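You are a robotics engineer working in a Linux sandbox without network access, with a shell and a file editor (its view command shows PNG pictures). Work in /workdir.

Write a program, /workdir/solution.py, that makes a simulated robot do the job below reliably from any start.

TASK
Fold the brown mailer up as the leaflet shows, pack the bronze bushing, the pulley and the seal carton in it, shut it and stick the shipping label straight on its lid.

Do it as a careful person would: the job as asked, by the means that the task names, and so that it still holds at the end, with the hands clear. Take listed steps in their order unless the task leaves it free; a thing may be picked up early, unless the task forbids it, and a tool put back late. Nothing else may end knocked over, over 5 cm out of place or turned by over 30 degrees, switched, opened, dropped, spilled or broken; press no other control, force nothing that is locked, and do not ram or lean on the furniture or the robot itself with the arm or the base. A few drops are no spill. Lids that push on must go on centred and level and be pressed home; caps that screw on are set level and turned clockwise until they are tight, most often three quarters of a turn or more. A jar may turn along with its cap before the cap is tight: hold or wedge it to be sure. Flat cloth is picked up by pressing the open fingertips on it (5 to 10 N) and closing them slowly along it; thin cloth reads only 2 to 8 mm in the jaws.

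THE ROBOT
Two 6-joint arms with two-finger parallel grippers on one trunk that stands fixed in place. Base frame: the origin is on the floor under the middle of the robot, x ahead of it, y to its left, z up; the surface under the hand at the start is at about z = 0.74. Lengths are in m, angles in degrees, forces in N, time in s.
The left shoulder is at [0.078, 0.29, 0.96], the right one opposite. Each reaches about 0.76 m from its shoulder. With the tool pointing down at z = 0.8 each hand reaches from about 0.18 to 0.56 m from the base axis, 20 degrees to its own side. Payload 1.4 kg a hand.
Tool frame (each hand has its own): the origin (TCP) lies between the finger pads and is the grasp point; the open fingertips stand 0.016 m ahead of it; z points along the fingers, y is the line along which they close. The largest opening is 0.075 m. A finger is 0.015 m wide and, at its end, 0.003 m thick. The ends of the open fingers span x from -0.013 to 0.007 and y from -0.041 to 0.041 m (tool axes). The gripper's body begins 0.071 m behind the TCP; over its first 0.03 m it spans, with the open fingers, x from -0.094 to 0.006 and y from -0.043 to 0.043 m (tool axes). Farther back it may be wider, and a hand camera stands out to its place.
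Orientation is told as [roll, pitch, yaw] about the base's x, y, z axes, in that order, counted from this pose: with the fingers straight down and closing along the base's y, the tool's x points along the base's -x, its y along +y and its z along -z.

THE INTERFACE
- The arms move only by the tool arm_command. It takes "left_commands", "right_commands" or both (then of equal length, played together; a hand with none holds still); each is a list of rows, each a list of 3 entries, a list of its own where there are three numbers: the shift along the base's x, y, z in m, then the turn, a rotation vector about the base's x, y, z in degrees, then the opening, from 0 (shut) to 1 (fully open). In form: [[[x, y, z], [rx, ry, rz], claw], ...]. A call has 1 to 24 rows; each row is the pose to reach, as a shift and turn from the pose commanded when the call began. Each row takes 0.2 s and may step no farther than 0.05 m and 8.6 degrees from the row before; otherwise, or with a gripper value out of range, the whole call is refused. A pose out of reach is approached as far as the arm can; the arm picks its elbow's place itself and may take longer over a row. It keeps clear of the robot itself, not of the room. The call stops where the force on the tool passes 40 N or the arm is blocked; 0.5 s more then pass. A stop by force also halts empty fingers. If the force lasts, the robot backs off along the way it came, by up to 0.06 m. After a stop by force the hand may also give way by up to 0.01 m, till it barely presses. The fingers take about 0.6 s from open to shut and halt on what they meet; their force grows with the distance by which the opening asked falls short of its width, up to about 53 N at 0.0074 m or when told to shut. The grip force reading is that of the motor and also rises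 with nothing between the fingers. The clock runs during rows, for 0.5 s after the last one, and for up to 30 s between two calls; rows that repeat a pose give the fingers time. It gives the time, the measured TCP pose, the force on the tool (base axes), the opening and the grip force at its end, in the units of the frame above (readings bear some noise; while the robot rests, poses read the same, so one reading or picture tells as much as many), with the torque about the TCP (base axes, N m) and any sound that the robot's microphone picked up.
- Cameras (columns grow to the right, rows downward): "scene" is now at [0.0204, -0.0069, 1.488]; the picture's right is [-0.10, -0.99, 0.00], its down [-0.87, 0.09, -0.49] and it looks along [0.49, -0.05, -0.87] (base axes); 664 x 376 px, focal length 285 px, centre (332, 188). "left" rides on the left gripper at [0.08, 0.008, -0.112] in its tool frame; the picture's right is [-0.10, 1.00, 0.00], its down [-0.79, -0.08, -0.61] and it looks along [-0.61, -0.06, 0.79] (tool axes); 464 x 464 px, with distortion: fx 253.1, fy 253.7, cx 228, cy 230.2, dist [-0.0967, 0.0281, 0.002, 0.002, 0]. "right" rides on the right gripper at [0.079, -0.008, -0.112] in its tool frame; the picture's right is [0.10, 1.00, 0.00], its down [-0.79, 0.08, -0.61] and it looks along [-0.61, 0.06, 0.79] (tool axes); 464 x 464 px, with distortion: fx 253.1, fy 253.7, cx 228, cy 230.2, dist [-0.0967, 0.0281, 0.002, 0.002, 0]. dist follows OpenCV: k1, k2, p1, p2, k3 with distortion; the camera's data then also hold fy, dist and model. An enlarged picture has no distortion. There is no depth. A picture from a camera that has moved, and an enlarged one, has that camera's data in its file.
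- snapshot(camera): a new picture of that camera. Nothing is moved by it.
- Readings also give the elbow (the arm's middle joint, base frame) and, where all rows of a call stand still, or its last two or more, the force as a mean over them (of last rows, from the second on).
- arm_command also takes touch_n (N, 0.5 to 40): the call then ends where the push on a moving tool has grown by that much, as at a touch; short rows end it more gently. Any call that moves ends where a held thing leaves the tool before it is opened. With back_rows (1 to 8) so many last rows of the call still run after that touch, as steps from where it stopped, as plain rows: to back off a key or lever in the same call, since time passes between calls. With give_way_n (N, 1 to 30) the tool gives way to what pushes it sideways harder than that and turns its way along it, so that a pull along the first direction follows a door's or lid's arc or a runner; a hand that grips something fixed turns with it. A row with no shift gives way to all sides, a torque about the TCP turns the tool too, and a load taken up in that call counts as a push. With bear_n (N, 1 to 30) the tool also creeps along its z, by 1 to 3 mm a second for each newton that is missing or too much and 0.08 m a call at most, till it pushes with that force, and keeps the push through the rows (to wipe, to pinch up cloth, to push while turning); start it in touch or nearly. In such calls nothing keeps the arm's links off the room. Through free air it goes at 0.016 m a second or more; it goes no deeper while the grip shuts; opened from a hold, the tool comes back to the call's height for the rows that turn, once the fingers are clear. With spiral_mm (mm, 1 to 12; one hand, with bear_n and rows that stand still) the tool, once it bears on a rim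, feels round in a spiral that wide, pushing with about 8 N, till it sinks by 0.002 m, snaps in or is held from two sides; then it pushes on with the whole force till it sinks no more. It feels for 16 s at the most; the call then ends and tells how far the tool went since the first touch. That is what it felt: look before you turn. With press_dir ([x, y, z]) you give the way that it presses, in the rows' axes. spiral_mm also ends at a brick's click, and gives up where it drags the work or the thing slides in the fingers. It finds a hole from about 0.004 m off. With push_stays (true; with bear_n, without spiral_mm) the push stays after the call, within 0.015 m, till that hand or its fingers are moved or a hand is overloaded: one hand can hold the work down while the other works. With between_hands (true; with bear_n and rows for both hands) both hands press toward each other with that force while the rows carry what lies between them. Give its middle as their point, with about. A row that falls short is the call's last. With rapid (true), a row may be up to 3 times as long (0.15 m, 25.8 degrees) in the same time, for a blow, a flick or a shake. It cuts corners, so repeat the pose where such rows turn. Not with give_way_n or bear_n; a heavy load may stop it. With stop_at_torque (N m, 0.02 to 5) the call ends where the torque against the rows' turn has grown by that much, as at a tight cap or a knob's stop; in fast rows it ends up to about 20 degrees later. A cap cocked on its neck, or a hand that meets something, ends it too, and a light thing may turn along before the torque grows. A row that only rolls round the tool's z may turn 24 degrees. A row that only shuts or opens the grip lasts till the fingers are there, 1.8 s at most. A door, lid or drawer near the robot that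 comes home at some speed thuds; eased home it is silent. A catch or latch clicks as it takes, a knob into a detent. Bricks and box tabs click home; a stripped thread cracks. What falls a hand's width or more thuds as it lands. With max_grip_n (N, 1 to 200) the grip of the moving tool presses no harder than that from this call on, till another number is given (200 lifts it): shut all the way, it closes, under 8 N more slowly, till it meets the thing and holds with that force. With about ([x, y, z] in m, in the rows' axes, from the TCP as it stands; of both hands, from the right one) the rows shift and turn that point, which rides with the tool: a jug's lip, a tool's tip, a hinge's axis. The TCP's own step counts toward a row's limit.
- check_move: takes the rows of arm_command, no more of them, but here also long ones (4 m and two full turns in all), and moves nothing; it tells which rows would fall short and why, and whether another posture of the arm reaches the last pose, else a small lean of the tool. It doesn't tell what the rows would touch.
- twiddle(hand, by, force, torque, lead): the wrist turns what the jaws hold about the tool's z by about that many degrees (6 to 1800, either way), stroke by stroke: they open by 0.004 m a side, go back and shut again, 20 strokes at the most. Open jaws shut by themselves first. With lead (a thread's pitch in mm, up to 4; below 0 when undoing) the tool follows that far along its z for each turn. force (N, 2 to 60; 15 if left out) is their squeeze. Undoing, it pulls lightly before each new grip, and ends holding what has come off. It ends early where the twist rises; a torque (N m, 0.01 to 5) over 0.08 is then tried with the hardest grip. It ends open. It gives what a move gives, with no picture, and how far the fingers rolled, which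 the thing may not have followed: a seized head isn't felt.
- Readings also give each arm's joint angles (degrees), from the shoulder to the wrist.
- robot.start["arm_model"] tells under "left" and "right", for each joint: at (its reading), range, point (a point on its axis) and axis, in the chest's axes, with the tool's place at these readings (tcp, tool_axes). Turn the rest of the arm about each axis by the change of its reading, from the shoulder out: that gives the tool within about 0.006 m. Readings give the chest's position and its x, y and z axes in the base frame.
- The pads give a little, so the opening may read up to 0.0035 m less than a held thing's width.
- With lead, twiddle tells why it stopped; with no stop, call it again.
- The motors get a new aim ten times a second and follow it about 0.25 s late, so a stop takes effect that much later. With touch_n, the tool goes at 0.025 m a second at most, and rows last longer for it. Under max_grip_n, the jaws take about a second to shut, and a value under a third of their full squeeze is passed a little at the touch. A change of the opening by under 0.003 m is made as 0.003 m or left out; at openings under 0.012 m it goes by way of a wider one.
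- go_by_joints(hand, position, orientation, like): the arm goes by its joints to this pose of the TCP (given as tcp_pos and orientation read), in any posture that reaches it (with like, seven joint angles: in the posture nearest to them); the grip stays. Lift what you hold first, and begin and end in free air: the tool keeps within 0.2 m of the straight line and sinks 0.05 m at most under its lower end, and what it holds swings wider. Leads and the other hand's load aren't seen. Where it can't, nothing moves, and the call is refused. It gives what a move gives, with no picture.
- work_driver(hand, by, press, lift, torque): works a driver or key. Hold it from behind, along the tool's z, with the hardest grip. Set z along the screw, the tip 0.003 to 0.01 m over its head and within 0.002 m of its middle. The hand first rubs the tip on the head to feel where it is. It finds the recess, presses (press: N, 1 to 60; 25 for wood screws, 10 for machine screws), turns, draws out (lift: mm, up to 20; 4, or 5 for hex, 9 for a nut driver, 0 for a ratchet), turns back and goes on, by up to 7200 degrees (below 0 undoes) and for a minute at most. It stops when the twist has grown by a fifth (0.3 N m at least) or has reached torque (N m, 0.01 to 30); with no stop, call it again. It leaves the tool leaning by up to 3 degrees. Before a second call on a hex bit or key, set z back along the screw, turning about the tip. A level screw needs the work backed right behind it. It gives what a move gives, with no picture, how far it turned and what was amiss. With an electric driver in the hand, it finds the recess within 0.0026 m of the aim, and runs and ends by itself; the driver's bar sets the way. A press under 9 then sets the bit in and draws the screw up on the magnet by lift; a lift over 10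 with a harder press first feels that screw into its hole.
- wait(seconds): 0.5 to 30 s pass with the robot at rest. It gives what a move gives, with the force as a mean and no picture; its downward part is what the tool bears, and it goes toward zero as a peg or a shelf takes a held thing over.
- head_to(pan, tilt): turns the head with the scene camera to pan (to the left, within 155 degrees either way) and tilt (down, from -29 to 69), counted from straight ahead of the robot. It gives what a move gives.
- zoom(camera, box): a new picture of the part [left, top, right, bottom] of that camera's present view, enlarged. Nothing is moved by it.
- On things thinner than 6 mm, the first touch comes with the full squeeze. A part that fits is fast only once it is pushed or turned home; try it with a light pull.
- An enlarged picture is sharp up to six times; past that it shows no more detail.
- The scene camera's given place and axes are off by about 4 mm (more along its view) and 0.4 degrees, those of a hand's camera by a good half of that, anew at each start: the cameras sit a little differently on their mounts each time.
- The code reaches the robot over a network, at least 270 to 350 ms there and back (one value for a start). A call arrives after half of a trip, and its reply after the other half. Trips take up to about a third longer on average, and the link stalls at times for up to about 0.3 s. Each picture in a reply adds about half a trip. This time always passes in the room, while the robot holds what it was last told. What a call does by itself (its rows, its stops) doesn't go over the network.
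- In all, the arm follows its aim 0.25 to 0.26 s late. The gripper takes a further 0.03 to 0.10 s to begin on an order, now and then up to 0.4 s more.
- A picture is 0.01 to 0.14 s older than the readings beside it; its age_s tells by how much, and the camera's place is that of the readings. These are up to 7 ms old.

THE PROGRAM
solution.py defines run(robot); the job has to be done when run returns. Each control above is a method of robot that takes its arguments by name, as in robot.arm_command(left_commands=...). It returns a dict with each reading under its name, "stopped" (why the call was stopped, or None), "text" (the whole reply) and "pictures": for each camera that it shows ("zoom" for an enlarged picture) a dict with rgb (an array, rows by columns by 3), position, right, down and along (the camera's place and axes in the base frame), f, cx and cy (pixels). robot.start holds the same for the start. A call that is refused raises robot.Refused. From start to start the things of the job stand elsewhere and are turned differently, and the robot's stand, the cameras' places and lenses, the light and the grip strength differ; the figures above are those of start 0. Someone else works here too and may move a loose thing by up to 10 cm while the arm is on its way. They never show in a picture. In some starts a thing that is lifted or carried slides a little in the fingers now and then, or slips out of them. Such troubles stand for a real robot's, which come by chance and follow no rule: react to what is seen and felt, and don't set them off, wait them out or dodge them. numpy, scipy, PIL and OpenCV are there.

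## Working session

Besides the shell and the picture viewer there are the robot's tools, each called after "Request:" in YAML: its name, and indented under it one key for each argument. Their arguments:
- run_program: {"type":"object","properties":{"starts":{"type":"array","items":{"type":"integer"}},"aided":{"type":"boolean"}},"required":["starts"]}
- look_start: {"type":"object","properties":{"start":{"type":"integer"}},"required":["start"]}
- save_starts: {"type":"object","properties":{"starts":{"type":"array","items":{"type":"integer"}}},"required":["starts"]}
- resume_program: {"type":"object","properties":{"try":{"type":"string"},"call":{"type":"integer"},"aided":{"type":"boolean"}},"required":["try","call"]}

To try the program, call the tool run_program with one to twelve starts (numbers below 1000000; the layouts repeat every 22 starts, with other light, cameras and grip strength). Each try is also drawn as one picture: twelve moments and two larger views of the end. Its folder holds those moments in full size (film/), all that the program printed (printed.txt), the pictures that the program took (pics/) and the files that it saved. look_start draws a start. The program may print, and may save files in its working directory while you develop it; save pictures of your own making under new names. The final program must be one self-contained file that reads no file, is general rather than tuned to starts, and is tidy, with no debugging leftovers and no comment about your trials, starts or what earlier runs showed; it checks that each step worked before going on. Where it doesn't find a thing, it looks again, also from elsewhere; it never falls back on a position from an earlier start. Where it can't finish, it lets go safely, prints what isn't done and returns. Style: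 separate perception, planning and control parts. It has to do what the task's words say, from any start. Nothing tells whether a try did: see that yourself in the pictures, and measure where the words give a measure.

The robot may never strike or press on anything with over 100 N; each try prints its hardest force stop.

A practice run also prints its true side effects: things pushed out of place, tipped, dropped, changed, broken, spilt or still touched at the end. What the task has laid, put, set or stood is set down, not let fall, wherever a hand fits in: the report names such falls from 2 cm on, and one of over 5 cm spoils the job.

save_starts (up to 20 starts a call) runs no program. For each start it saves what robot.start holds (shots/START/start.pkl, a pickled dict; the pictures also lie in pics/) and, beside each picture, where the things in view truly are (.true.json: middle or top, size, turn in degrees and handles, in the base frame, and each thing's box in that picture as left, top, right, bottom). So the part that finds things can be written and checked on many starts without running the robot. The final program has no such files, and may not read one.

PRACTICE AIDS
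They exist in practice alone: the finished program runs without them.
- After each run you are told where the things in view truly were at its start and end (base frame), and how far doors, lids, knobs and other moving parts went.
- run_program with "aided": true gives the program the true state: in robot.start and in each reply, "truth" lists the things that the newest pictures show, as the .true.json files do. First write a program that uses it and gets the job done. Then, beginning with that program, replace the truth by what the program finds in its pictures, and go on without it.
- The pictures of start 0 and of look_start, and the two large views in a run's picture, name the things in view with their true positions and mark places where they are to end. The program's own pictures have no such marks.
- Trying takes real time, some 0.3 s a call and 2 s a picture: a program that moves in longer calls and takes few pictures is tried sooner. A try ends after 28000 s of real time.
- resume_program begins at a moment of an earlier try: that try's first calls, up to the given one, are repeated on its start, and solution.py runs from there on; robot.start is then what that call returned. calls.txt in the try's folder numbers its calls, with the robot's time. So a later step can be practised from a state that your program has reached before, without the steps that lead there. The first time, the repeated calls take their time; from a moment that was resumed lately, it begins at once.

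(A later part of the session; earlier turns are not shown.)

```bash
cd /workdir && cat src/70_steps.py
```

```text
# ======================================================================================
# The job, step by step
# ======================================================================================


class Job:
    def __init__(self, robot):
        self.belief = Belief()
        self.rig = Rig(robot, self.belief)
        self.eyes = Eyes(self.rig, self.belief)
        self.planner = Planner(self.rig.arms, self.belief)
        self.hands = Hands(self.rig, self.planner)
        self.label_grip = None  # how the right hand holds the label, once it does

    def steps(self):
        return [
            ("finding the mailer, the parts and the label", self.get_bearings),
            ("laying out the blank", self.lay_out),
            ("folding the front and back walls", self.fold_walls),
            ("folding the ears", self.fold_ears),
            ("rolling the side walls", self.roll_sides),
            ("folding the tuck flap and the wings", self.fold_lid_flaps),
            ("packing the parts", self.pack),
            ("shutting the lid", self.shut),
            ("sticking the label on", self.label),
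        ]

    @property
    def mailer(self):
        return self.belief.mailer()

    def achieve(self, goal, done, action, *arguments, tries=3):
        """Repeat an action, with a look at the mailer after it, till its goal is met."""
        for _ in range(tries):
            if done():
                return
            try:
                action(*arguments)
                self.hands.retire()
            except Failure as trouble:
                print(f"Trouble with {goal}: {trouble}")
                self.hands.recover()
            self.planner.target = None
            self.eyes.look()
        if not done():
            raise Failure(f"{goal} did not come right")

    def fold(self, crease, least, action, *arguments):
        self.achieve(f"the {crease}", lambda: self.mailer.angles[crease] > least, action, *arguments)

    def confirm(self, planned):
        """Make sure, with a hand about to touch it, that the mailer lies where the plan has it."""
        self.eyes.glance()
        if not Stand.of(planned).holds(self.mailer, 0.008, 4):
            raise Failure("the mailer has been moved")

    # ---------------------------------------------------------------------- finding things

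    def get_bearings(self):
        self.rig.swing({hand: [rest_aim(hand)] for hand in HANDS})
        self.eyes.find_flat_blank()
        for hand in HANDS:
            self.calibrate(hand)
        self.belief.fix_calibration()
        for name in (LABEL, *PARTS):
            self.eyes.find(name)
        self.eyes.look()

    def calibrate(self, hand):
        rig, colours = self.rig, []
        rig.swing({hand: [ready_aim(hand)]})
        for aim in calibration_aims(rig.arms[hand], rig.arms[other(hand)], self.mailer, self.belief.table, 9):
            try:
                rig.swing({hand: [aim]}, hold=3)
            except Stopped:
                rig.swing({hand: [ready_aim(hand)]}, hold=2)
                rig.resync(hand)
                continue
            colours += filter(None, [self.eyes.calibrate_with(hand)])
            if len(colours) == 6:
                break
        rig.swing({hand: [ready_aim(hand), rest_aim(hand)]})
        if len(colours) < 3:
            raise Failure(f"the {hand} hand's camera does not find the mailer")
        self.belief.colours[hand] = Colours(*np.median(colours, axis=0))

    # ---------------------------------------------------------------------- moving the mailer

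    def lay_out(self):
        goal = stand_for_walls(self.belief)
        zone = work_zone(self.belief, drag_route(self.belief, goal))
        for name in sorted(PARTS, key=lambda name: -room_from(zone, self.belief.things[name].place)):
            self.achieve(f"setting the {name} aside", lambda: self.is_aside(name, zone), self.set_aside, name, zone)
        self.drag_to(goal)

    def drag_to(self, goal):
        self.achieve("dragging the blank", lambda: goal.holds(self.mailer, 0.012, 4), self.drag_along, goal, tries=5)

    def drag_along(self, goal):
        for stand in stands_along(drag_route(self.belief, goal), 62)[1:]:
            self.drag(stand)
            if not stand.holds(self.mailer, 0.04, 20):
                return

    def drag(self, goal, force=8.0):
        """Press two fingertips on the flat blank and lead it toward a stand."""
        rig, planned = self.rig, self.mailer

        def error():
            return goal.at(TURNING_POINT) - Stand.of(self.mailer).at(TURNING_POINT), wrap(goal.yaw - self.mailer.yaw)

        shift, swing = error()
        aims = drag_grips(planned.on_panel("bottom", *TURNING_POINT[:2] / MM, 1.4), shift, np.clip(1.3 * swing, -65, 65))
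        for hand, aim in aims.items():
            self.hands.travel(hand, raised(aim, 0.06))
        self.confirm(planned)
        rig.move_together({hand: [raised(aim, 8 * MM)] for hand, aim in aims.items()}, hold=1)
        rig.move_together({hand: [aim, Aim(push=-force * UP)] for hand, aim in aims.items()}, step=5 * MM, hold=1)
        turned = 0.0
        for _ in range(3):
            shift, swing = error()
            swing = np.clip(swing, -70 - turned, 70 - turned)
            paths = drag_paths(aims, shift, swing, force)
            self.belief.expect_place(0.01, 3, goal[:2], goal.yaw)
            rig.move_together(paths, step=30 * MM, spin=8, hold=1)
            aims, turned = {hand: path[-1] for hand, path in paths.items()}, turned + swing
            self.eyes.glance()
            if goal.holds(self.mailer, 0.008, 3) or not goal.holds(self.mailer, 0.06, 30) or abs(turned) > 65:
                break
        tips = {hand: arm.pose()[0] for hand, arm in rig.arms.items()}
        rig.move_together({hand: [Aim(tip, push=-force * UP), Aim(), Aim(tip + 0.07 * UP)] for hand, tip in tips.items()})

    def shift_to(self, stand, within=0.012):
        self.achieve("shifting the mailer", lambda: stand.holds(self.mailer, within, 4), self.shift, stand)

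    def shift(self, stand):
        """Take the mailer by its front wall and slide it to a stand."""
        planned = self.mailer
        hand, aims = plan_shift(self.planner, planned, stand)
        self.hands.travel(hand, drawn_back(aims[0], 0.05))
        self.confirm(planned)
        self.rig.approach(hand, aims[0])
        self.hands.grip(hand, 15)
        self.belief.expect_place(0.01, 3, stand[:2], stand.yaw)
        if "front wall" in self.belief.springy:
            self.belief.expect({"front wall": 88})
        self.rig.move(hand, *[raised(aim, 4 * MM)._replace(width=0.0) for aim in aims], Aim(aims[-1].tip), hold=2)
        self.hands.release(hand)

    # ---------------------------------------------------------------------- folding

    def held_stroke(self, hand, touches, spots, force, shapes=()):
        """Hold the bottom down with the other hand at one of some spots. Returns the aims of a stroke."""
        planner, planned, holder = self.planner, self.mailer, other(hand)
        phases = planner.stroke(hand, touches(planned), planner.idle(holder))
        aim = planner.hold(holder, [planned.at(*spot, 2.8) for spot in spots], force,
                           [planned] + [planned.folded(folds) for folds in shapes], planner.swept(hand, sum(phases, [])))
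        self.hands.hover(holder, aim)
        self.confirm(planned)
        self.hands.hold_down(holder, aim, force)
        self.eyes.glance()
        return planner.stroke(hand, touches(self.mailer))

    def bend_up(self, crease):
        """Give a flat flap enough of a bend for a finger to get under it."""
        rig, planned, down = self.rig, self.mailer, -PINCH_FORCE * UP
        hand, pinch = plan_pinch(self.planner, planned, crease)
        self.hands.travel(hand, pinch.aim(-3, JAW_SPAN, 0.06 * UP))
        self.confirm(planned)
        pinch = pinch._replace(hinge=pinch.hinge + self.mailer.origin - planned.origin)
        wide = min(pinch.length + 0.014, JAW_SPAN)
        inward = -pinch.outward * (wide - pinch.length) / 2
        rig.move(hand, pinch.aim(-3, wide, inward + 6 * MM * UP), hold=2)
        rig.settle(hand)
        rig.move(hand, pinch.aim(-3, wide, inward), Aim(push=down), step=3 * MM, hold=1)
        self.belief.expect({crease: 0.42 * (pinch.tilt - 6)})
        width = self.hands.grip(hand, 12, 0.02, down)
        inward = inward + pinch.outward * (wide - width) / 2
        if width < pinch.length - 0.012:
            raise Failure("the finger missed the flap's edge")
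        lift = [pinch.aim(tilt, width, inward, down)._replace(width=None) for tilt in np.linspace(0, pinch.tilt, 6)]
        rig.move(hand, *lift, spin=8, hold=1, may_slip=1)
        self.hands.open(hand, JAW_SPAN, down)
        rig.move(hand, *[pinch.aim(tilt, width, inward + up * UP)._replace(width=None) for tilt, up in ((pinch.tilt, 0.01), (10, 0.07))])

    def fold_walls(self):
        self.fold("tuck flap", 12, self.bend_up, "tuck flap")
        self.fold("front wall", 10, self.bend_up, "front wall")
        self.fold("back wall", 74, self.raise_back_wall)
        self.fold("front wall", 74, self.raise_front_wall)

    def raise_back_wall(self):
        if self.mailer.angles["back wall"] < 25:
            self.drag_to(stand_for_walls(self.belief))
        spots = [(x, -24) for x in (-20, 0, 20)]
        phases = self.held_stroke("left", back_wall_touches, spots, 20, [{"back wall": 160, "lid": -58}])
        rest = {"back wall": 88, "lid": -30, "tuck flap": 20, "left back ear": -44, "right back ear": -44}
        self.raise_wall("left", "back wall", phases, rest, self.mailer.way(-0.07, 0, 0.01))

    def raise_front_wall(self):
        spots = itertools.product((-70, -58), (24, 31))
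        shapes = [{"front wall": angle} for angle in (75, 100, 130)] + [{"front wall": 158, "left front ear": -75, "right front ear": -75}]
        phases = self.held_stroke("right", front_wall_touches, spots, 22, shapes)
        self.raise_wall("right", "front wall", phases, {"front wall": 88, "back wall": 88, "left front ear": -44, "right front ear": -44})

    def raise_wall(self, hand, wall, phases, rest, away=None):
        """Swing a wall up and press it far past upright, against its ears, till the crease has set."""
        rig, mailer = self.rig, self.mailer
        entry, lift, swing, crease = phases
        self.hands.enter(hand, entry)
        self.belief.expect(rest)
        if lift:
            rig.move(hand, lift[0], step=8 * MM, hold=2)
            rig.move(hand, *lift[1:], step=9 * MM)
        offset = self.hands.follow(hand, swing)
        for aim, force in zip(crease, (12, 18, 20)):
            toward = unit(aim.push)
            offset = offset - toward * (offset @ toward)
            rig.move(hand, aim._replace(tip=aim.tip + offset, push=force * toward), step=8 * MM, hold=2)
        for force in (24, 28, 32):
            rig.wait(2)
            if fold_reached(mailer, wall, rig.arms[hand].pose()[0]) > 158:
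                break
            rig.move(hand, Aim(push=force * toward), hold=1)
        rig.wait(6)
        self.hands.retrace(hand, swing + crease, away)
        self.hands.let_go(other(hand))

    def fold_ears(self):
        for side, end in itertools.product(HANDS, ("back", "front")):
            self.fold(f"{side} {end} ear", 80, self.fold_ear, side, end)

    def fold_ear(self, side, end):
        self.shift_to(stand_for_sides(self.belief), 0.02)
        self.achieve(f"easing the {end} wall", lambda: self.mailer.angles[end + " wall"] < 91, self.nudge, side, end, 55, 48, 74)
        spots = [(-60 * SIGN[side], y) for y in (-15, 15)]
        entry, fold = self.held_stroke(side, lambda mailer: ear_touches(mailer, side, end), spots, 15)
        self.hands.enter(side, entry)
        self.belief.expect({f"{side} {end} ear": 95, end + " wall": 78})
        self.hands.follow(side, fold, stride=6, limit=0.0)
        self.rig.wait(1)
        self.hands.retrace(side, fold[-7:])
        self.hands.let_go(other(side))

    def nudge(self, hand, end, x, height, goal):
        spots = [(-60 * SIGN[hand], y) for y in (-15, 15)]
        entry, push = self.held_stroke(hand, lambda mailer: nudge_touches(mailer, end, SIGN[hand] * x, height, goal), spots, 15)
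        self.hands.enter(hand, entry)
        self.belief.expect({end + " wall": goal})
        self.rig.move(hand, *push, step=5 * MM, hold=2)
        self.hands.retrace(hand, entry[-1:] + push[:1])
        self.hands.let_go(other(hand))

    def set_wall_upright(self, end):
        if self.mailer.angles[end + " wall"] > 90:
            self.nudge("right", end, 55, 48, 86)
        else:
            self.nudge("right", end, *((82, 35, 93) if end == "back" else (35, 45, 93)))

    def roll_sides(self):
        for side in ("right", "left"):
            self.achieve(f"the {side} side wall", lambda: self.is_rolled(side), self.roll, side)
        self.belief.hold_fast({"front wall": 90, "back wall": 90})

    def is_rolled(self, side):
        return side + " outer wall" not in self.belief.springy and self.mailer.angles[side + " outer wall"] > 80

    def roll(self, side):
        """Stand a side up, roll its end over the ears and push it down inside till its tabs click."""
        rig, hands = self.rig, self.hands
        self.shift_to(stand_for_sides(self.belief), 0.02)
        if not self.is_rolled(other(side)):
            for end in ("back", "front"):
                self.achieve(f"righting the {end} wall", lambda: 83 < self.mailer.angles[end + " wall"] < 97, self.set_wall_upright, end)
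        if self.mailer.angles[side + " outer wall"] < 8:
            self.fold(side + " inner wall", 9, self.bend_up, side + " inner wall")
        spots = [(-50 * SIGN[side], y) for y in (-15, 15)]
        entry, lift = self.held_stroke(side, lambda mailer: roll_touches(self.planner, mailer, side), spots, 20)
        over, level, down, out = roll_jaws(self.mailer, side, lift[-1])
        hands.enter(side, entry)
        self.belief.expect({**side_chain(side, 45, 25, 35), "front wall": None, "back wall": None})
        clicks = rig.clicks
        rig.move(side, lift[0], step=8 * MM, hold=1)
        hands.follow(side, lift[1:], stride=3, limit=0.0, step=12 * MM)
        rig.move(side, *over, hold=1)
        hands.follow(side, level, step=4 * MM)
        hands.follow(side, down, stride=2, limit=0.0, step=5 * MM)
        hands.grip(side, 25)
        for force in (12, 15, 10):
            foot = np.r_[rig.arms[side].pose()[0][:2], TABLE_Z + 6 * MM]
            rig.move(side, Aim(width=0.02), Aim(foot + 0.022 * UP), step=6 * MM, hold=1, may_slip=3, max_grip_n=200)
            hands.grip(side, force)
            rig.move(side, Aim(foot, push=-(2 * force + 2) * UP), Aim(), step=4 * MM, hold=1, may_slip=3)
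            if rig.clicks > clicks:
                self.belief.hold_fast(rolled_side(side))
                break
        hands.open(side, 0.03)
        rig.move(side, out, may_slip=3)
        hands.let_go(other(side))

    def hold_front_wall(self, hand, others):
        planned = self.mailer
        aim = plan_wall_hold(self.planner, planned, hand, others)
        self.hands.hover(hand, aim)
        self.confirm(planned)
        self.hands.holder = hand
        self.rig.approach(hand, aim._replace(push=NO_PUSH))
        self.hands.grip(hand, 30)
        self.rig.move(hand, Aim(push=aim.push), hold=1)
        self.eyes.glance()

    def fold_lid_flaps(self):
        self.fold("tuck flap", 60, self.fold_tuck_flap)
        for side in HANDS:
            self.fold(side + " lid wing", 82, self.fold_wing, side)

    def fold_tuck_flap(self, hand="left"):
        self.shift_to(stand_for_lid(self.belief), 0.02)
        rig, planner, holder = self.rig, self.planner, other(hand)
        self.hold_front_wall(holder, planner.swept(hand, plan_tuck(planner, self.mailer, hand, planner.idle(holder))))
        coming, first, *bend, last = plan_tuck(planner, self.mailer, hand, None)
        self.hands.enter(hand, [coming._replace(width=0.04), first._replace(width=0.04)])
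        self.belief.expect({"tuck flap": 71, "lid": -35})
        self.hands.grip(hand, 25)
        bend = [aim._replace(width=None) for aim in bend]
        rig.move(hand, *bend, spin=7, hold=5)
        rig.move(hand, *bend[-2:-4:-1], last._replace(width=None), spin=7, hold=1)
        self.hands.release(hand, 0.03)
        self.hands.release(holder)

    def fold_wing(self, side):
        self.shift_to(stand_for_lid(self.belief), 0.02)
        planner, holder = self.planner, other(side)
        self.hold_front_wall(holder, planner.swept(side, sum(planner.stroke(side, wing_touches(self.mailer, side), planner.idle(holder)), [])))
        entry, fold = planner.stroke(side, wing_touches(self.mailer, side))
        self.hands.enter(side, entry)
        self.belief.expect({side + " lid wing": 93, "lid": -39, "tuck flap": None})
        self.hands.follow(side, fold, stride=2, limit=0.008)
        self.hands.retrace(side, fold[-9:])
        self.hands.release(holder)

    # ---------------------------------------------------------------------- the parts

    def is_aside(self, name, zone):
        """Whether a part is out of the way and can be taken with a nearly upright hand."""
        place = self.belief.things[name].place
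        return room_from(zone, place) > 0.045 and np.hypot(*(place - CHAINS["left"].base)[:2]) < 0.55

    def set_aside(self, name, zone):
        self.eyes.find(name)
        self.carry(name, parking_places(self.belief, zone, name)[:3], 0.03, 0.035)
        self.hands.retire()
        self.eyes.find(name)

    def pack(self):
        for name in PARTS:
            self.achieve(f"packing the {name}", lambda: is_packed(self.belief.things[name], self.mailer), self.pack_part, name, tries=4)

    def pack_part(self, name):
        if not is_packed(self.eyes.find(name), self.mailer):
            self.shift_to(stand_for_lid(self.belief), 0.025)
            self.carry(name, [self.mailer.at(SLOTS[name], y, 2.8) for y in (-8, -4, 0, 4, 8)], 0.004, 0.1)
            self.hands.retire()
            self.eyes.find(name)

    def carry(self, name, places, opening, height):
        """Take a part with the left hand and set it down at one of some places, coming down from a height."""
        rig, hands, arm = self.rig, self.hands, self.rig.arms["left"]
        self.planner.target, planned, sighting = name, self.mailer, self.belief.things[name]
        take, put, width = plan_carry(self.planner, name, places, opening)
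        hands.travel("left", drawn_back(take, 0.08)._replace(width=JAW_SPAN), hold=3)
        near = self.eyes.sight_from("left", name, sighting.place, 0.03)
        if near is None or np.linalg.norm(near.place - sighting.place) > 0.02 or name == CARTON and abs(sin(near.yaw - sighting.yaw)) > 0.25:
            raise Failure(f"the {name} has been moved")
        take = take._replace(tip=take.tip + near.place - sighting.place, width=JAW_SPAN)
        rig.approach("left", raised(take, 0.012))
        rig.move("left", raised(take, -3 * MM)._replace(push=-2 * UP), step=4 * MM, hold=2)
        if abs(hands.grip("left", 10 if name == CARTON else 200) - width + 2 * MM) > 7 * MM:
            raise Failure(f"the {name} is not square in the grip")
        try:
            rig.move("left", Aim(take.tip + 0.01 * UP), Aim(take.tip + 0.035 * UP), step=10 * MM, hold=1)
            hands.travel("left", self.above(put, height))
            if height > 0.05:
                self.confirm(planned)
            self.set_down(put, height, width)
        except Failure:
            if "left" in hands.gripping and arm.width > width - 0.01:
                hands.back_out("left")
                hands.travel("left", self.above(take, 0.035))
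                self.set_down(take, 0.035, width)
            raise
        self.belief.things[name] = sighting._replace(place=min(places, key=lambda place: np.linalg.norm(place - put.tip)))

    @staticmethod
    def above(aim, height):
        """An aim some way up, half along the tool's lean, with the fingers left as they are."""
        slope = aim.axes[:, 2] * [0.5, 0.5, 1] / aim.axes[2, 2]
        return Aim(aim.tip + height * slope, aim.axes)

    def set_down(self, aim, height, width):
        rig = self.rig
        rig.approach("left", self.above(aim, 0.6 * height))
        if rig.arms["left"].width < width - 0.01:
            raise Failure("the part has slipped out")
        rig.move("left", Aim(aim.tip + 0.01 * UP), hold=1)
        rig.move("left", Aim(aim.tip), step=4 * MM, hold=1, may_slip=1)
        self.hands.open("left", rig.arms["left"].width + (0.009 if height > 0.05 else 0.025))
        rig.move("left", self.above(aim, max(height, 0.05)))

    # ---------------------------------------------------------------------- the lid and the label

    def shut(self):
        self.achieve("the lid", lambda: self.mailer.angles["lid"] > 82 and "lid" not in self.belief.springy, self.shut_lid)

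    def shut_lid(self):
        if self.mailer.angles["lid"] < 68:
            self.swing_lid_down()
            self.hands.retire()
            self.eyes.look(polish=False)
        if self.mailer.angles["lid"] > 62:
            self.press_lid()

    def swing_lid_down(self):
        rig, planned = self.rig, self.mailer
        hand, aims = plan_shut(self.planner, planned)
        self.hands.travel(hand, drawn_back(aims[0], 0.04))
        self.confirm(planned)
        rig.approach(hand, drawn_back(aims[0], 0.012))
        self.belief.expect({"lid": 78, "tuck flap": 100})
        rig.move(hand, *aims[:3], step=10 * MM, hold=1, may_slip=3)
        self.hands.follow(hand, aims[3:], limit=0.0, step=8 * MM)
        rig.move(hand, Aim(), raised(Aim(aims[-1].tip), 8 * MM), hold=2, may_slip=3)
        rig.move(hand, raised(Aim(aims[-1].tip), 0.08), may_slip=3)

    def press_lid(self, hand="left"):
        entry, push = self.planner.stroke(hand, press_touches(self.mailer))
        self.hands.enter(hand, entry)
        self.hands.follow(hand, push, limit=0.0, step=5 * MM)
        self.rig.wait(2)
        felt = (self.rig.arms[hand].pose()[0][2] - TABLE_Z) / MM
        self.hands.let_go(hand)
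        self.belief.expect({"lid": 88})
        self.hands.retire()
        self.eyes.look(polish=False)
        if felt < LID_TOP + 6 and self.mailer.angles["lid"] > 78:
            self.belief.hold_fast({"lid": 90, "tuck flap": 90, "left lid wing": 90, "right lid wing": 90})

    def label(self):
        self.achieve("taking the label", lambda: self.label_grip is not None, self.take_label)
        self.hands.travel("right", raised(laying(self.mailer, *self.label_grip)[0], 0.05))
        self.eyes.glance()
        self.lay_label(laying(self.mailer, *self.label_grip))
        self.hands.retire()
        self.eyes.look()
        goal = label_place(self.mailer)
        label = self.eyes.spot(LABEL, goal.place)
        if label.quality < 0.5 or abs(sin(label.yaw - goal.yaw)) > sin(6) or np.linalg.norm(label.place - goal.place) > 0.015:
            raise Failure("the label is not straight on the lid")

    def take_label(self):
        """Grip the edge that stands out of the feeder and peel the label off its liner."""
        rig, hands = self.rig, self.hands
        self.planner.target, label = LABEL, self.eyes.find(LABEL)
        take, grip = plan_label(self.planner, self.mailer)
        hands.travel("right", raised(drawn_back(take, 0.03), 0.05))
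        if np.linalg.norm(self.eyes.spot(LABEL, label.place).place - label.place) > 0.01:
            raise Failure("the label has been moved")
        rig.move("right", drawn_back(take, 0.035), hold=2)
        rig.approach("right", take)
        hands.grip("right", 20)
        peeled = take.tip + turn(UP, label.yaw) @ [0, 0.019, 0.046]
        rig.move("right", Aim(peeled), Aim(peeled + 0.04 * UP), step=4 * MM, hold=1)
        hands.retire()
        if self.eyes.spot(LABEL, label.place, 0.03).quality > 0.6:
            raise Failure("the label has stayed in its feeder")
        self.label_grip = grip

    def lay_label(self, aims):
        """Lay the label down from its far edge, hold it there, slip the fingers off and dab it on all over."""
        rig, hands, mailer = self.rig, self.hands, self.mailer
        rig.approach("right", raised(aims[0], 8 * MM))
        for aim in aims:
            rig.move("right", aim, step=4 * MM, hold=2, may_slip=1)
        press = self.planner.hold("left", [mailer.at(LABEL_X + x, 22, LID_TOP) for x in (-20, -10, 0)], 6, [mailer], None)
        hands.hover("left", press)
        hands.hold_down("left", press, 6)
        rig.move("right", Aim(aims[-1].tip + 4 * MM * UP), may_slip=1)
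        hands.open("right", 0.012)
        rig.move("right", Aim(aims[-1].tip + mailer.way(0, -0.03, 0.016)), step=4 * MM, hold=1)
        rig.move("right", Aim(aims[-1].tip + mailer.way(0, -0.04, 0.06)))
        hands.travel("right", rest_aim("right"))
        for x, y in ((24, 22), (24, -2), (24, -25), (0, -25), (-24, -25), (-24, -2), (-24, 22)):
            here = rig.arms["left"].aim().tip
            tip = tips_for(Touch(mailer.at(LABEL_X + x, y, LID_TOP), None, -UP), press.axes)
            rig.move("left", Aim(), Aim(here + 0.012 * UP), Aim(tip + 0.012 * UP), Aim(tip), Aim(push=-5 * UP), step=6 * MM, hold=1)
        hands.let_go("left")


def run(robot):
    job = Job(robot)
    steps = job.steps()
    for number, (_, step) in enumerate(steps):
        try:
            step()
        except Failure as trouble:
            job.hands.recover()
            print(f"Stopped: {trouble}. Not done: {', '.join(name for name, _ in steps[number:])}.")
            return
    print("The mailer is folded, packed, shut and labelled.")
```

```bash
cd /workdir && for s in 3 4 5 6 7 8 9 10; do echo "== $s"; cat runs/087_start$s/log.txt | cut -c1-160 | tail -n +2 | head -20; done; cat dev/dry.py dev/mk.py dev/wrap.py
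```

```text
== 3
table 0.225 0.690 (338,-2,-105)
#42 spot shipping label p15 (402,-378,-92) q0.99 true (408,-379,815,-92) tilt 0
#44 spot seal carton p17 (410,378,87) q0.85 true (418,375,748,86) tilt 0
#46 spot pulley p19 (495,252,-64) q0.94 true (503,249,748,-151) tilt 0
#48 spot bronze bushing p21 (539,395,-72) q0.96 true (548,393,749,-131) tilt 0
#49 look p22 1s (338,-2,-105) d(-7,3,-0)  
FINISHED
calls 49 real 78 s
== 4
table 0.230 0.705 (361,98,-127)
#41 spot shipping label p15 (502,-196,-69) q0.99 true (507,-196,815,-69) tilt 0
#43 spot seal carton p17 (311,543,-94) q0.87 true (317,540,748,86) tilt 0
#45 spot pulley p19 (600,336,-86) q0.94 true (605,334,748,37) tilt 0
#47 spot bronze bushing p21 (410,392,-41) q0.93 true (416,391,749,8) tilt 0
#48 look p22 1s (361,98,-127) d(-6,1,0)  
FINISHED
calls 48 real 76 s
== 5
table 0.225 0.725 (353,160,-91)
#41 spot shipping label p15 (384,-268,-94) q0.99 true (375,-267,815,-94) tilt 0
#43 spot seal carton p17 (613,358,-70) q0.88 true (604,357,748,109) tilt 0
#45 spot pulley p19 (467,449,-50) q0.92 true (457,446,748,45) tilt 0
#47 spot bronze bushing p21 (302,474,-74) q0.90 true (293,471,749,61) tilt 0
#48 look p22 1s (353,160,-91) d(9,2,-1)  
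FINISHED
calls 48 real 76 s
== 6
table 0.265 0.745 (545,21,80)
#40 spot shipping label p15 (449,-390,-59) q0.99 true (448,-389,815,-59) tilt 0
#42 spot seal carton p17 (439,254,58) q0.86 true (437,252,748,59) tilt 0
#44 spot pulley p19 (627,364,-52) q0.95 true (624,361,748,3) tilt 0
#46 spot bronze bushing p21 (338,262,-66) q0.81 true (336,260,749,-6) tilt 0
#47 look p22 1s (545,21,80) d(2,2,0)  
FINISHED
calls 47 real 77 s
== 7
table 0.265 0.755 (376,-55,-75)
#43 spot shipping label p15 (356,-344,-99) q0.99 true (365,-341,815,-98) tilt 0
#45 spot seal carton p17 (578,156,-36) q0.85 true (588,158,748,143) tilt 0
#47 spot pulley p19 (466,395,-88) q0.94 true (475,395,748,72) tilt 0
#49 spot bronze bushing p21 (498,298,-57) q0.96 true (508,300,749,-97) tilt 0
#50 look p22 1s (376,-55,-75) d(-9,-2,-0)  
FINISHED
calls 50 real 83 s
== 8
table 0.220 0.695 (400,42,-87)
#44 spot shipping label p15 (414,-286,-88) q0.99 true (414,-281,815,-88) tilt 0
#46 spot seal carton p17 (439,340,2) q0.86 true (436,342,748,1) tilt 0
#48 spot pulley p19 (334,369,-40) q0.94 true (330,369,748,-67) tilt 0
#50 spot bronze bushing p21 (484,260,-34) q0.97 true (482,263,749,91) tilt 0
#51 look p22 1s (400,42,-87) d(1,-2,0)  
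FINISHED
calls 51 real 82 s
== 9
table 0.265 0.765 (390,-23,-106)
#41 spot shipping label p15 (574,-357,-116) q1.00 true (584,-354,815,-116) tilt 0
#43 spot seal carton p17 (584,123,85) q0.82 true (594,126,748,-97) tilt 0
#45 spot pulley p19 (379,328,-51) q0.93 true (388,328,748,-35) tilt 0
#47 spot bronze bushing p21 (377,230,-68) q0.84 true (387,231,749,57) tilt 0
#48 look p22 1s (390,-23,-106) d(-10,-2,-0)  
FINISHED
calls 48 real 78 s
== 10
table 0.315 0.755 (492,94,-76)
#44 spot shipping label p15 (567,-244,-80) q0.99 true (572,-244,815,-80) tilt 0
#46 spot seal carton p17 (566,318,-69) q0.85 true (572,316,748,110) tilt 0
#48 spot pulley p19 (449,391,-91) q0.94 true (456,389,748,-90) tilt 0
#50 spot bronze bushing p21 (458,486,-87) q0.93 true (465,484,749,74) tilt 0
#51 look p22 1s (492,94,-76) d(-6,1,0)  
FINISHED
calls 51 real 82 s
"python3 dev/dry.py RUN MARK [LAST] [python] : runs the plans with an ideal robot and ideal card"
import sys,os; sys.path.insert(0,'/workdir/dev'); import mk,pickle,numpy as np
os.makedirs('/workdir/tmp/dry%d'%os.getpid(),exist_ok=True); os.chdir('/workdir/tmp/dry%d'%os.getpid())
exec(compile(mk.source(sys.argv[3] if len(sys.argv)>3 else 8),'solution.py','exec'))
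def log(*a): builtins.print('  '*Dev.depth+' '.join(map(str,a)),flush=True)
Dev.tell=float(os.environ.get('TELL',8))
class R:
    start=pickle.load(open('/workdir/shots/5/start.pkl','rb')); Refused=KeyError
job=Dev.job=Job(R()); restore_state(job,mk.blob(*sys.argv[1:3])[1]); B=job.belief
def play(s,rows,hold=0,may_slip=0,**o):
    n=max(map(len,rows.values())); gap=1; mar=99; low=9; body=9
    for k in range(n):
        for h,r in rows.items(): a=s.arms[h]; a.row=r[min(k,len(r)-1)]; a.joints=a.row.wanted; a.width=max(a.row.width,getattr(Dev,'held',{}).get(h,0)); mar=min(mar,a.chain.margin(a.joints))
        L={h:a.balls() for h,a in s.arms.items()}
        gap=min(gap,gap_between(*L.values())); low=min([low]+[(L[h][66:,2]-L[h][66:,3]).min()-TABLE_Z for h in rows]); body=min([body]+[room_to_body(L[h][:-12]).min() for h in rows])
    Dev.n+=1
    if gap<0.025 or mar<4 or low<0.008 or body<0: log('!',[f.name for f in traceback.extract_stack()[-5:-1]],list(rows),'gap %.0f margin %.0f low %.0f body %.0f'%(gap*1e3,mar,low*1e3,body*1e3))
    return {}
Rig.play=play; Rig.settle=Rig.turn_head=Rig.wait=Rig.resync=lambda *a,**k:None
def look(s,**k): B.trust(B.mean[:22].copy(),.01,3,2); B.seen=B.mean[:22].copy()
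def glance(s): B.seen[:6]=B.mean[:6]
Eyes.look,Eyes.glance=look,glance
Eyes.find=lambda s,n:B.things[n]; Eyes.sight_from=lambda s,h,n,*a:B.things[n]
Eyes.spot=lambda s,n,near,reach=.05:Sighting(near,job.mailer.yaw,float(reach>.04))
_grip=Hands.grip
def grip(s,h,f,width=0.0,push=NO_PUSH):
    t=job.planner.target; Dev.held={h:{CARTON:.044,PULLEY:.041,BUSHING:.038}.get(t,.058 if width else 0)}; job.rig.clicks+=1; return _grip(s,h,f,width,push)
_open=Hands.open
def open_(s,*a): Dev.held={}; _open(s,*a)
Hands.grip,Hands.open=grip,open_
if len(sys.argv)>4: exec(sys.argv[4])
t=time.time()
for Dev.step,(name,step) in list(enumerate(job.steps()))[Dev.step:LAST+1]:
    log('#%d == %s (%.0f s)'%(Dev.n,name,time.time()-t)); step()
log('ok',Dev.n,'%.0f s'%(time.time()-t))
"python3 dev/mk.py LAST_STEP [RUN MARK] : builds a logging solution.py;  python3 dev/mk.py final : the plain program"
import sys,glob,pickle
def plain(): return ''.join(open(f).read() for f in sorted(glob.glob('/workdir/src/*.py')))
def source(last): return plain()+open('/workdir/dev/wrap.py').read()+'LAST=%s\n'%last
def blob(run,mark):
    d=(glob.glob('/workdir/runs/%s'%run)+glob.glob('/workdir/runs/%s_*'%run))[0]; return d,pickle.load(open(d+'/marks.pkl','rb'))[mark]
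if __name__=='__main__':
    s=plain() if sys.argv[1]=='final' else source(sys.argv[1])
    if len(sys.argv)>2:
        d,b=blob(*sys.argv[2:4]); s+='\nRESUME='+repr(b)+'\n'; print(d.split('/')[-1],'call',sys.argv[3])
    compile(s,'solution.py','exec'); open('/workdir/solution.py','w').write(s)


# ---------------------------------------------------------------- development wrapper
import pickle, time, traceback, builtins
np.set_printoptions(suppress=True, precision=1, linewidth=220)
_log = open('log.txt', 'w')
def log(*a): builtins.print('  ' * Dev.depth + ' '.join(map(str, a)), file=_log, flush=True)
def print(*a): log('!!', *a)
SHORT = lambda k: ''.join(w[0] for w in k.replace('brown mailer ', '').replace('lid wing','Wing').replace('wall top','Top').replace('outer wall','Outer').replace('inner wall','Inner').split())
class Dev:
    n = 0; truth = {}; now = {}; marks = {}; views = []; job = None; last = None; npic = 0; depth = 0; step = 0; shown = {}; trace = True; keep = True
_trace = open('trace.txt', 'w')
class Proxy:
    def __init__(s, robot): s._r = robot; s.start = robot.start; s.Refused = robot.Refused; s.note(robot.start)
    def note(s, r):
        Dev.last = r
        for t in r.get('truth') or []:
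            Dev.truth[t['name']] = t
            if 'now' in t: Dev.now[t['name'].replace('brown mailer ', '')] = t['now']
    def __getattr__(s, name):
        def call(**kw):
            try: r = getattr(s._r, name)(**kw)
            except s.Refused as e: log('#%d REFUSED' % Dev.n, str(e)[:200]); raise
            Dev.n += 1; s.note(r)
            ex = {k: v for k, v in r.items() if not k.startswith(('left_', 'right_', 'chest', 'head', 'truth', 'pict', 'text', 'time', 'left joints', 'right joints', 'stopped in')) and v is not None and v != ''}
            if ex: log('#%d EXTRA' % Dev.n, str(ex)[:260])
            return r
        return call
def viewdata(v, rgb=True): return (v.name, {k: x for k, x in v.picture.items() if rgb or k != 'rgb'}, v.joints, v.widths)
def plain(b):
    d = dict(b.__dict__); d['colours'] = {k: tuple(v) for k, v in d['colours'].items()}; d['things'] = {k: tuple(v) for k, v in d['things'].items()}
    t = d['table']; d['table'] = t and (t.front, t.back, (t.bare > .9)); return d
def unplain(b, d):
    b.__dict__.update(d); b.colours = {k: Colours(*v) for k, v in d['colours'].items()}; b.things = {k: Sighting(*v) for k, v in d['things'].items()}
    if d['table']: b.table = Table.__new__(Table); b.table.front, b.table.back, b.table.bare = d['table']
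    return b
def snapshot_state(job):
    ov = job.eyes.overview
    import zlib
    return zlib.compress(pickle.dumps(dict(n=Dev.n, step=Dev.step, truth=Dev.truth, belief=plain(job.belief), rows={h: tuple(a.row) for h, a in job.rig.arms.items()},
        reads={h: (a.joints, a.width) for h, a in job.rig.arms.items()}, overview=ov and viewdata(ov, False), label=job.label_grip, gripping=job.hands.gripping)))
def restore_state(job, blob):
    import zlib
    d = pickle.loads(zlib.decompress(blob)); Dev.n = d['n']; Dev.step = d['step']; Dev.truth = {**d['truth'], **Dev.truth}; unplain(job.belief, d['belief']); job.label_grip = d['label']; job.hands.gripping = d['gripping']
    for h, a in job.rig.arms.items(): a.row = Row(*d['rows'][h]); a.joints, a.width = d['reads'][h]
    if d['overview']:
        n, p, j, w = d['overview']; job.eyes.overview = View(n, dict(p, rgb=np.zeros((376, 664, 3), np.uint8)), j, w)
def mark(): Dev.marks[str(Dev.n)] = snapshot_state(Dev.job)
def changed():
    c = {SHORT(k): round(v) for k, v in sorted(Dev.now.items()) if abs(v - Dev.shown.get(k, 0)) > 2.5}
    Dev.shown.update({k: v for k, v in Dev.now.items() if SHORT(k) in c}); return ' '.join('%s=%d' % kv for kv in c.items())
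def where():
    m = Dev.truth.get('brown mailer'); return '(%.0f,%.0f,%.0f%s)' % (m['centre'][0] * 1e3, m['centre'][1] * 1e3, m['yaw'], ' tilt %s' % m['tilt'] if m['tilt'] else '') if m else ''
def wrapped(cls, name, after, before=None):
    f = getattr(cls, name)
    def g(s, *a, **k):
        t = time.time(); x = before and before(s, *a, **k)
        r = f(s, *a, **k); after(s, r, a, time.time() - t); return r
    setattr(cls, name, g)
_play = Rig.play
def play(s, rows, hold=0, may_slip=0, **o):
    try: return _play(s, rows, hold, may_slip, **o)
    finally:
        M = Dev.job.mailer; out = []
        for h in rows:
            a = s.arms[h]; p = a.pose()[0]; f = lambda v: '[%.0f %.0f %.0f]' % tuple(v)
            out.append('%s %s lag%s F%s w%.0f' % (h[0], f(M.axes.T @ (p - M.origin) * 1e3), f(M.axes.T @ (a.aim().tip - p) * 1e3), f(M.axes.T @ a.force), a.width * 1e3))
        last = getattr(Dev, 'traced', {}); c = {k: v for k, v in Dev.now.items() if abs(v - last.get(k, 0)) > 1.5}; Dev.traced = {**last, **c}
        w = where(); builtins.print('#%d' % Dev.n, ' | '.join(out), w if w != getattr(Dev, 'w', '') else '', ' '.join('%s=%.0f' % (SHORT(k), v) for k, v in sorted(c.items())), file=_trace, flush=True); Dev.w = w
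Rig.play = play
def _view(s, v, a, t):
    Dev.npic += 1
    if Dev.keep:
        n, p, j, w = viewdata(v); Dev.views.append(dict(view=(n, dict(p, rgb=cv2.imencode('.png', p['rgb'])[1]), j, w), n=Dev.n, prior=pickle.dumps(dict(plain(Dev.job.belief), table=None)), truth=Dev.last.get('truth')))
wrapped(Rig, 'view', _view)
def _look(tag):
    def after(s, r, a, t):
        M = s.belief.mailer(); m = Dev.truth.get('brown mailer')
        err = ' '.join('%s%+.0f' % (SHORT(k), M.angles[k] - v) for k, v in sorted(Dev.now.items()) if k in M.angles and abs(M.angles[k] - v) > 5) if tag == 'look' else ''
        log('#%d %s p%d %.0fs' % (Dev.n, tag, Dev.npic - 1, t), where(), 'd(%.0f,%.0f,%.0f)' % (*(M.origin[:2] - m['centre'][:2]) * 1e3, wrap(M.yaw - m['yaw'])) if m else '(%.0f,%.0f,%.0f) %s' % (*M.origin[:2] * 1e3, M.yaw, {SHORT(k): round(v) for k, v in M.angles.items() if k in s.belief.springy}), changed() if tag == 'look' else '', 'ERR ' + err if err else '')
    return after
wrapped(Eyes, 'look', _look('look')); wrapped(Eyes, 'glance', _look('glance'))
def _thing(name, r, tag):
    t = Dev.truth.get(name)
    log('#%d %s %s p%d' % (Dev.n, tag, name, Dev.npic - 1), 'NONE' if r is None else '(%.0f,%.0f,%.0f) q%.2f' % (*r.place[:2] * 1e3, r.yaw, r.quality), 'true (%.0f,%.0f,%.0f,%.0f) tilt %s' % (*np.array(t['centre']) * 1e3, t['yaw'], t['tilt']) if t else '')
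wrapped(Eyes, 'spot', lambda s, r, a, t: _thing(a[0], r, 'spot')); wrapped(Eyes, 'sight_from', lambda s, r, a, t: _thing(a[1], r, 'hand'))
wrapped(Eyes, 'calibrate_with', lambda s, r, a, t: r is None and log('#%d calibration view unfit' % Dev.n))
wrapped(Eyes, 'find_flat_blank', lambda s, r, a, t: log('table %.3f %.3f' % (s.belief.table.front, s.belief.table.back), where()))
_room = require_room
def require_room(hand, cost):
    if cost > getattr(Dev, 'tell', 15): log('cost', hand, '%.0f' % cost, inspect_name())
    _room(hand, cost)
def inspect_name(): return '<'.join(f.name for f in traceback.extract_stack()[-3:-5:-1])
_achieve = Job.achieve
def achieve(s, goal, done, action, *arguments, **k):
    def act(*a):
        if Dev.depth == 0: mark()
        log('#%d > %s' % (Dev.n, goal)); builtins.print('>', goal, file=_trace); Dev.depth += 1
        try: action(*a)
        finally: Dev.depth -= 1
    _achieve(s, goal, done, act, *arguments, **k)
Job.achieve = achieve
def run(robot):
    if 'left_tcp_pos' not in robot.start: robot.start.update({k: v for k, v in pickle.load(open('/workdir/shots/0/start.pkl', 'rb')).items() if k != 'truth'})
    job = Dev.job = Job(Proxy(robot)); t = time.time()
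    if 'RESUME' in globals(): restore_state(job, RESUME)
    try:
        for Dev.step, (name, step) in list(enumerate(job.steps()))[Dev.step:LAST + 1]:
            mark(); log('#%d == %s (%.0f s)' % (Dev.n, name, time.time() - t)); step()
        log('FINISHED'); mark()
    except Failure as e: Dev.depth = 0; log('FAILED', e)
    except Exception: Dev.depth = 0; log('CRASH', traceback.format_exc()[-900:])
    finally:
        pickle.dump(Dev.views, open('views.pkl', 'wb')); pickle.dump(Dev.marks, open('marks.pkl', 'wb')); log('calls', Dev.n, 'real %.0f s' % (time.time() - t))
```

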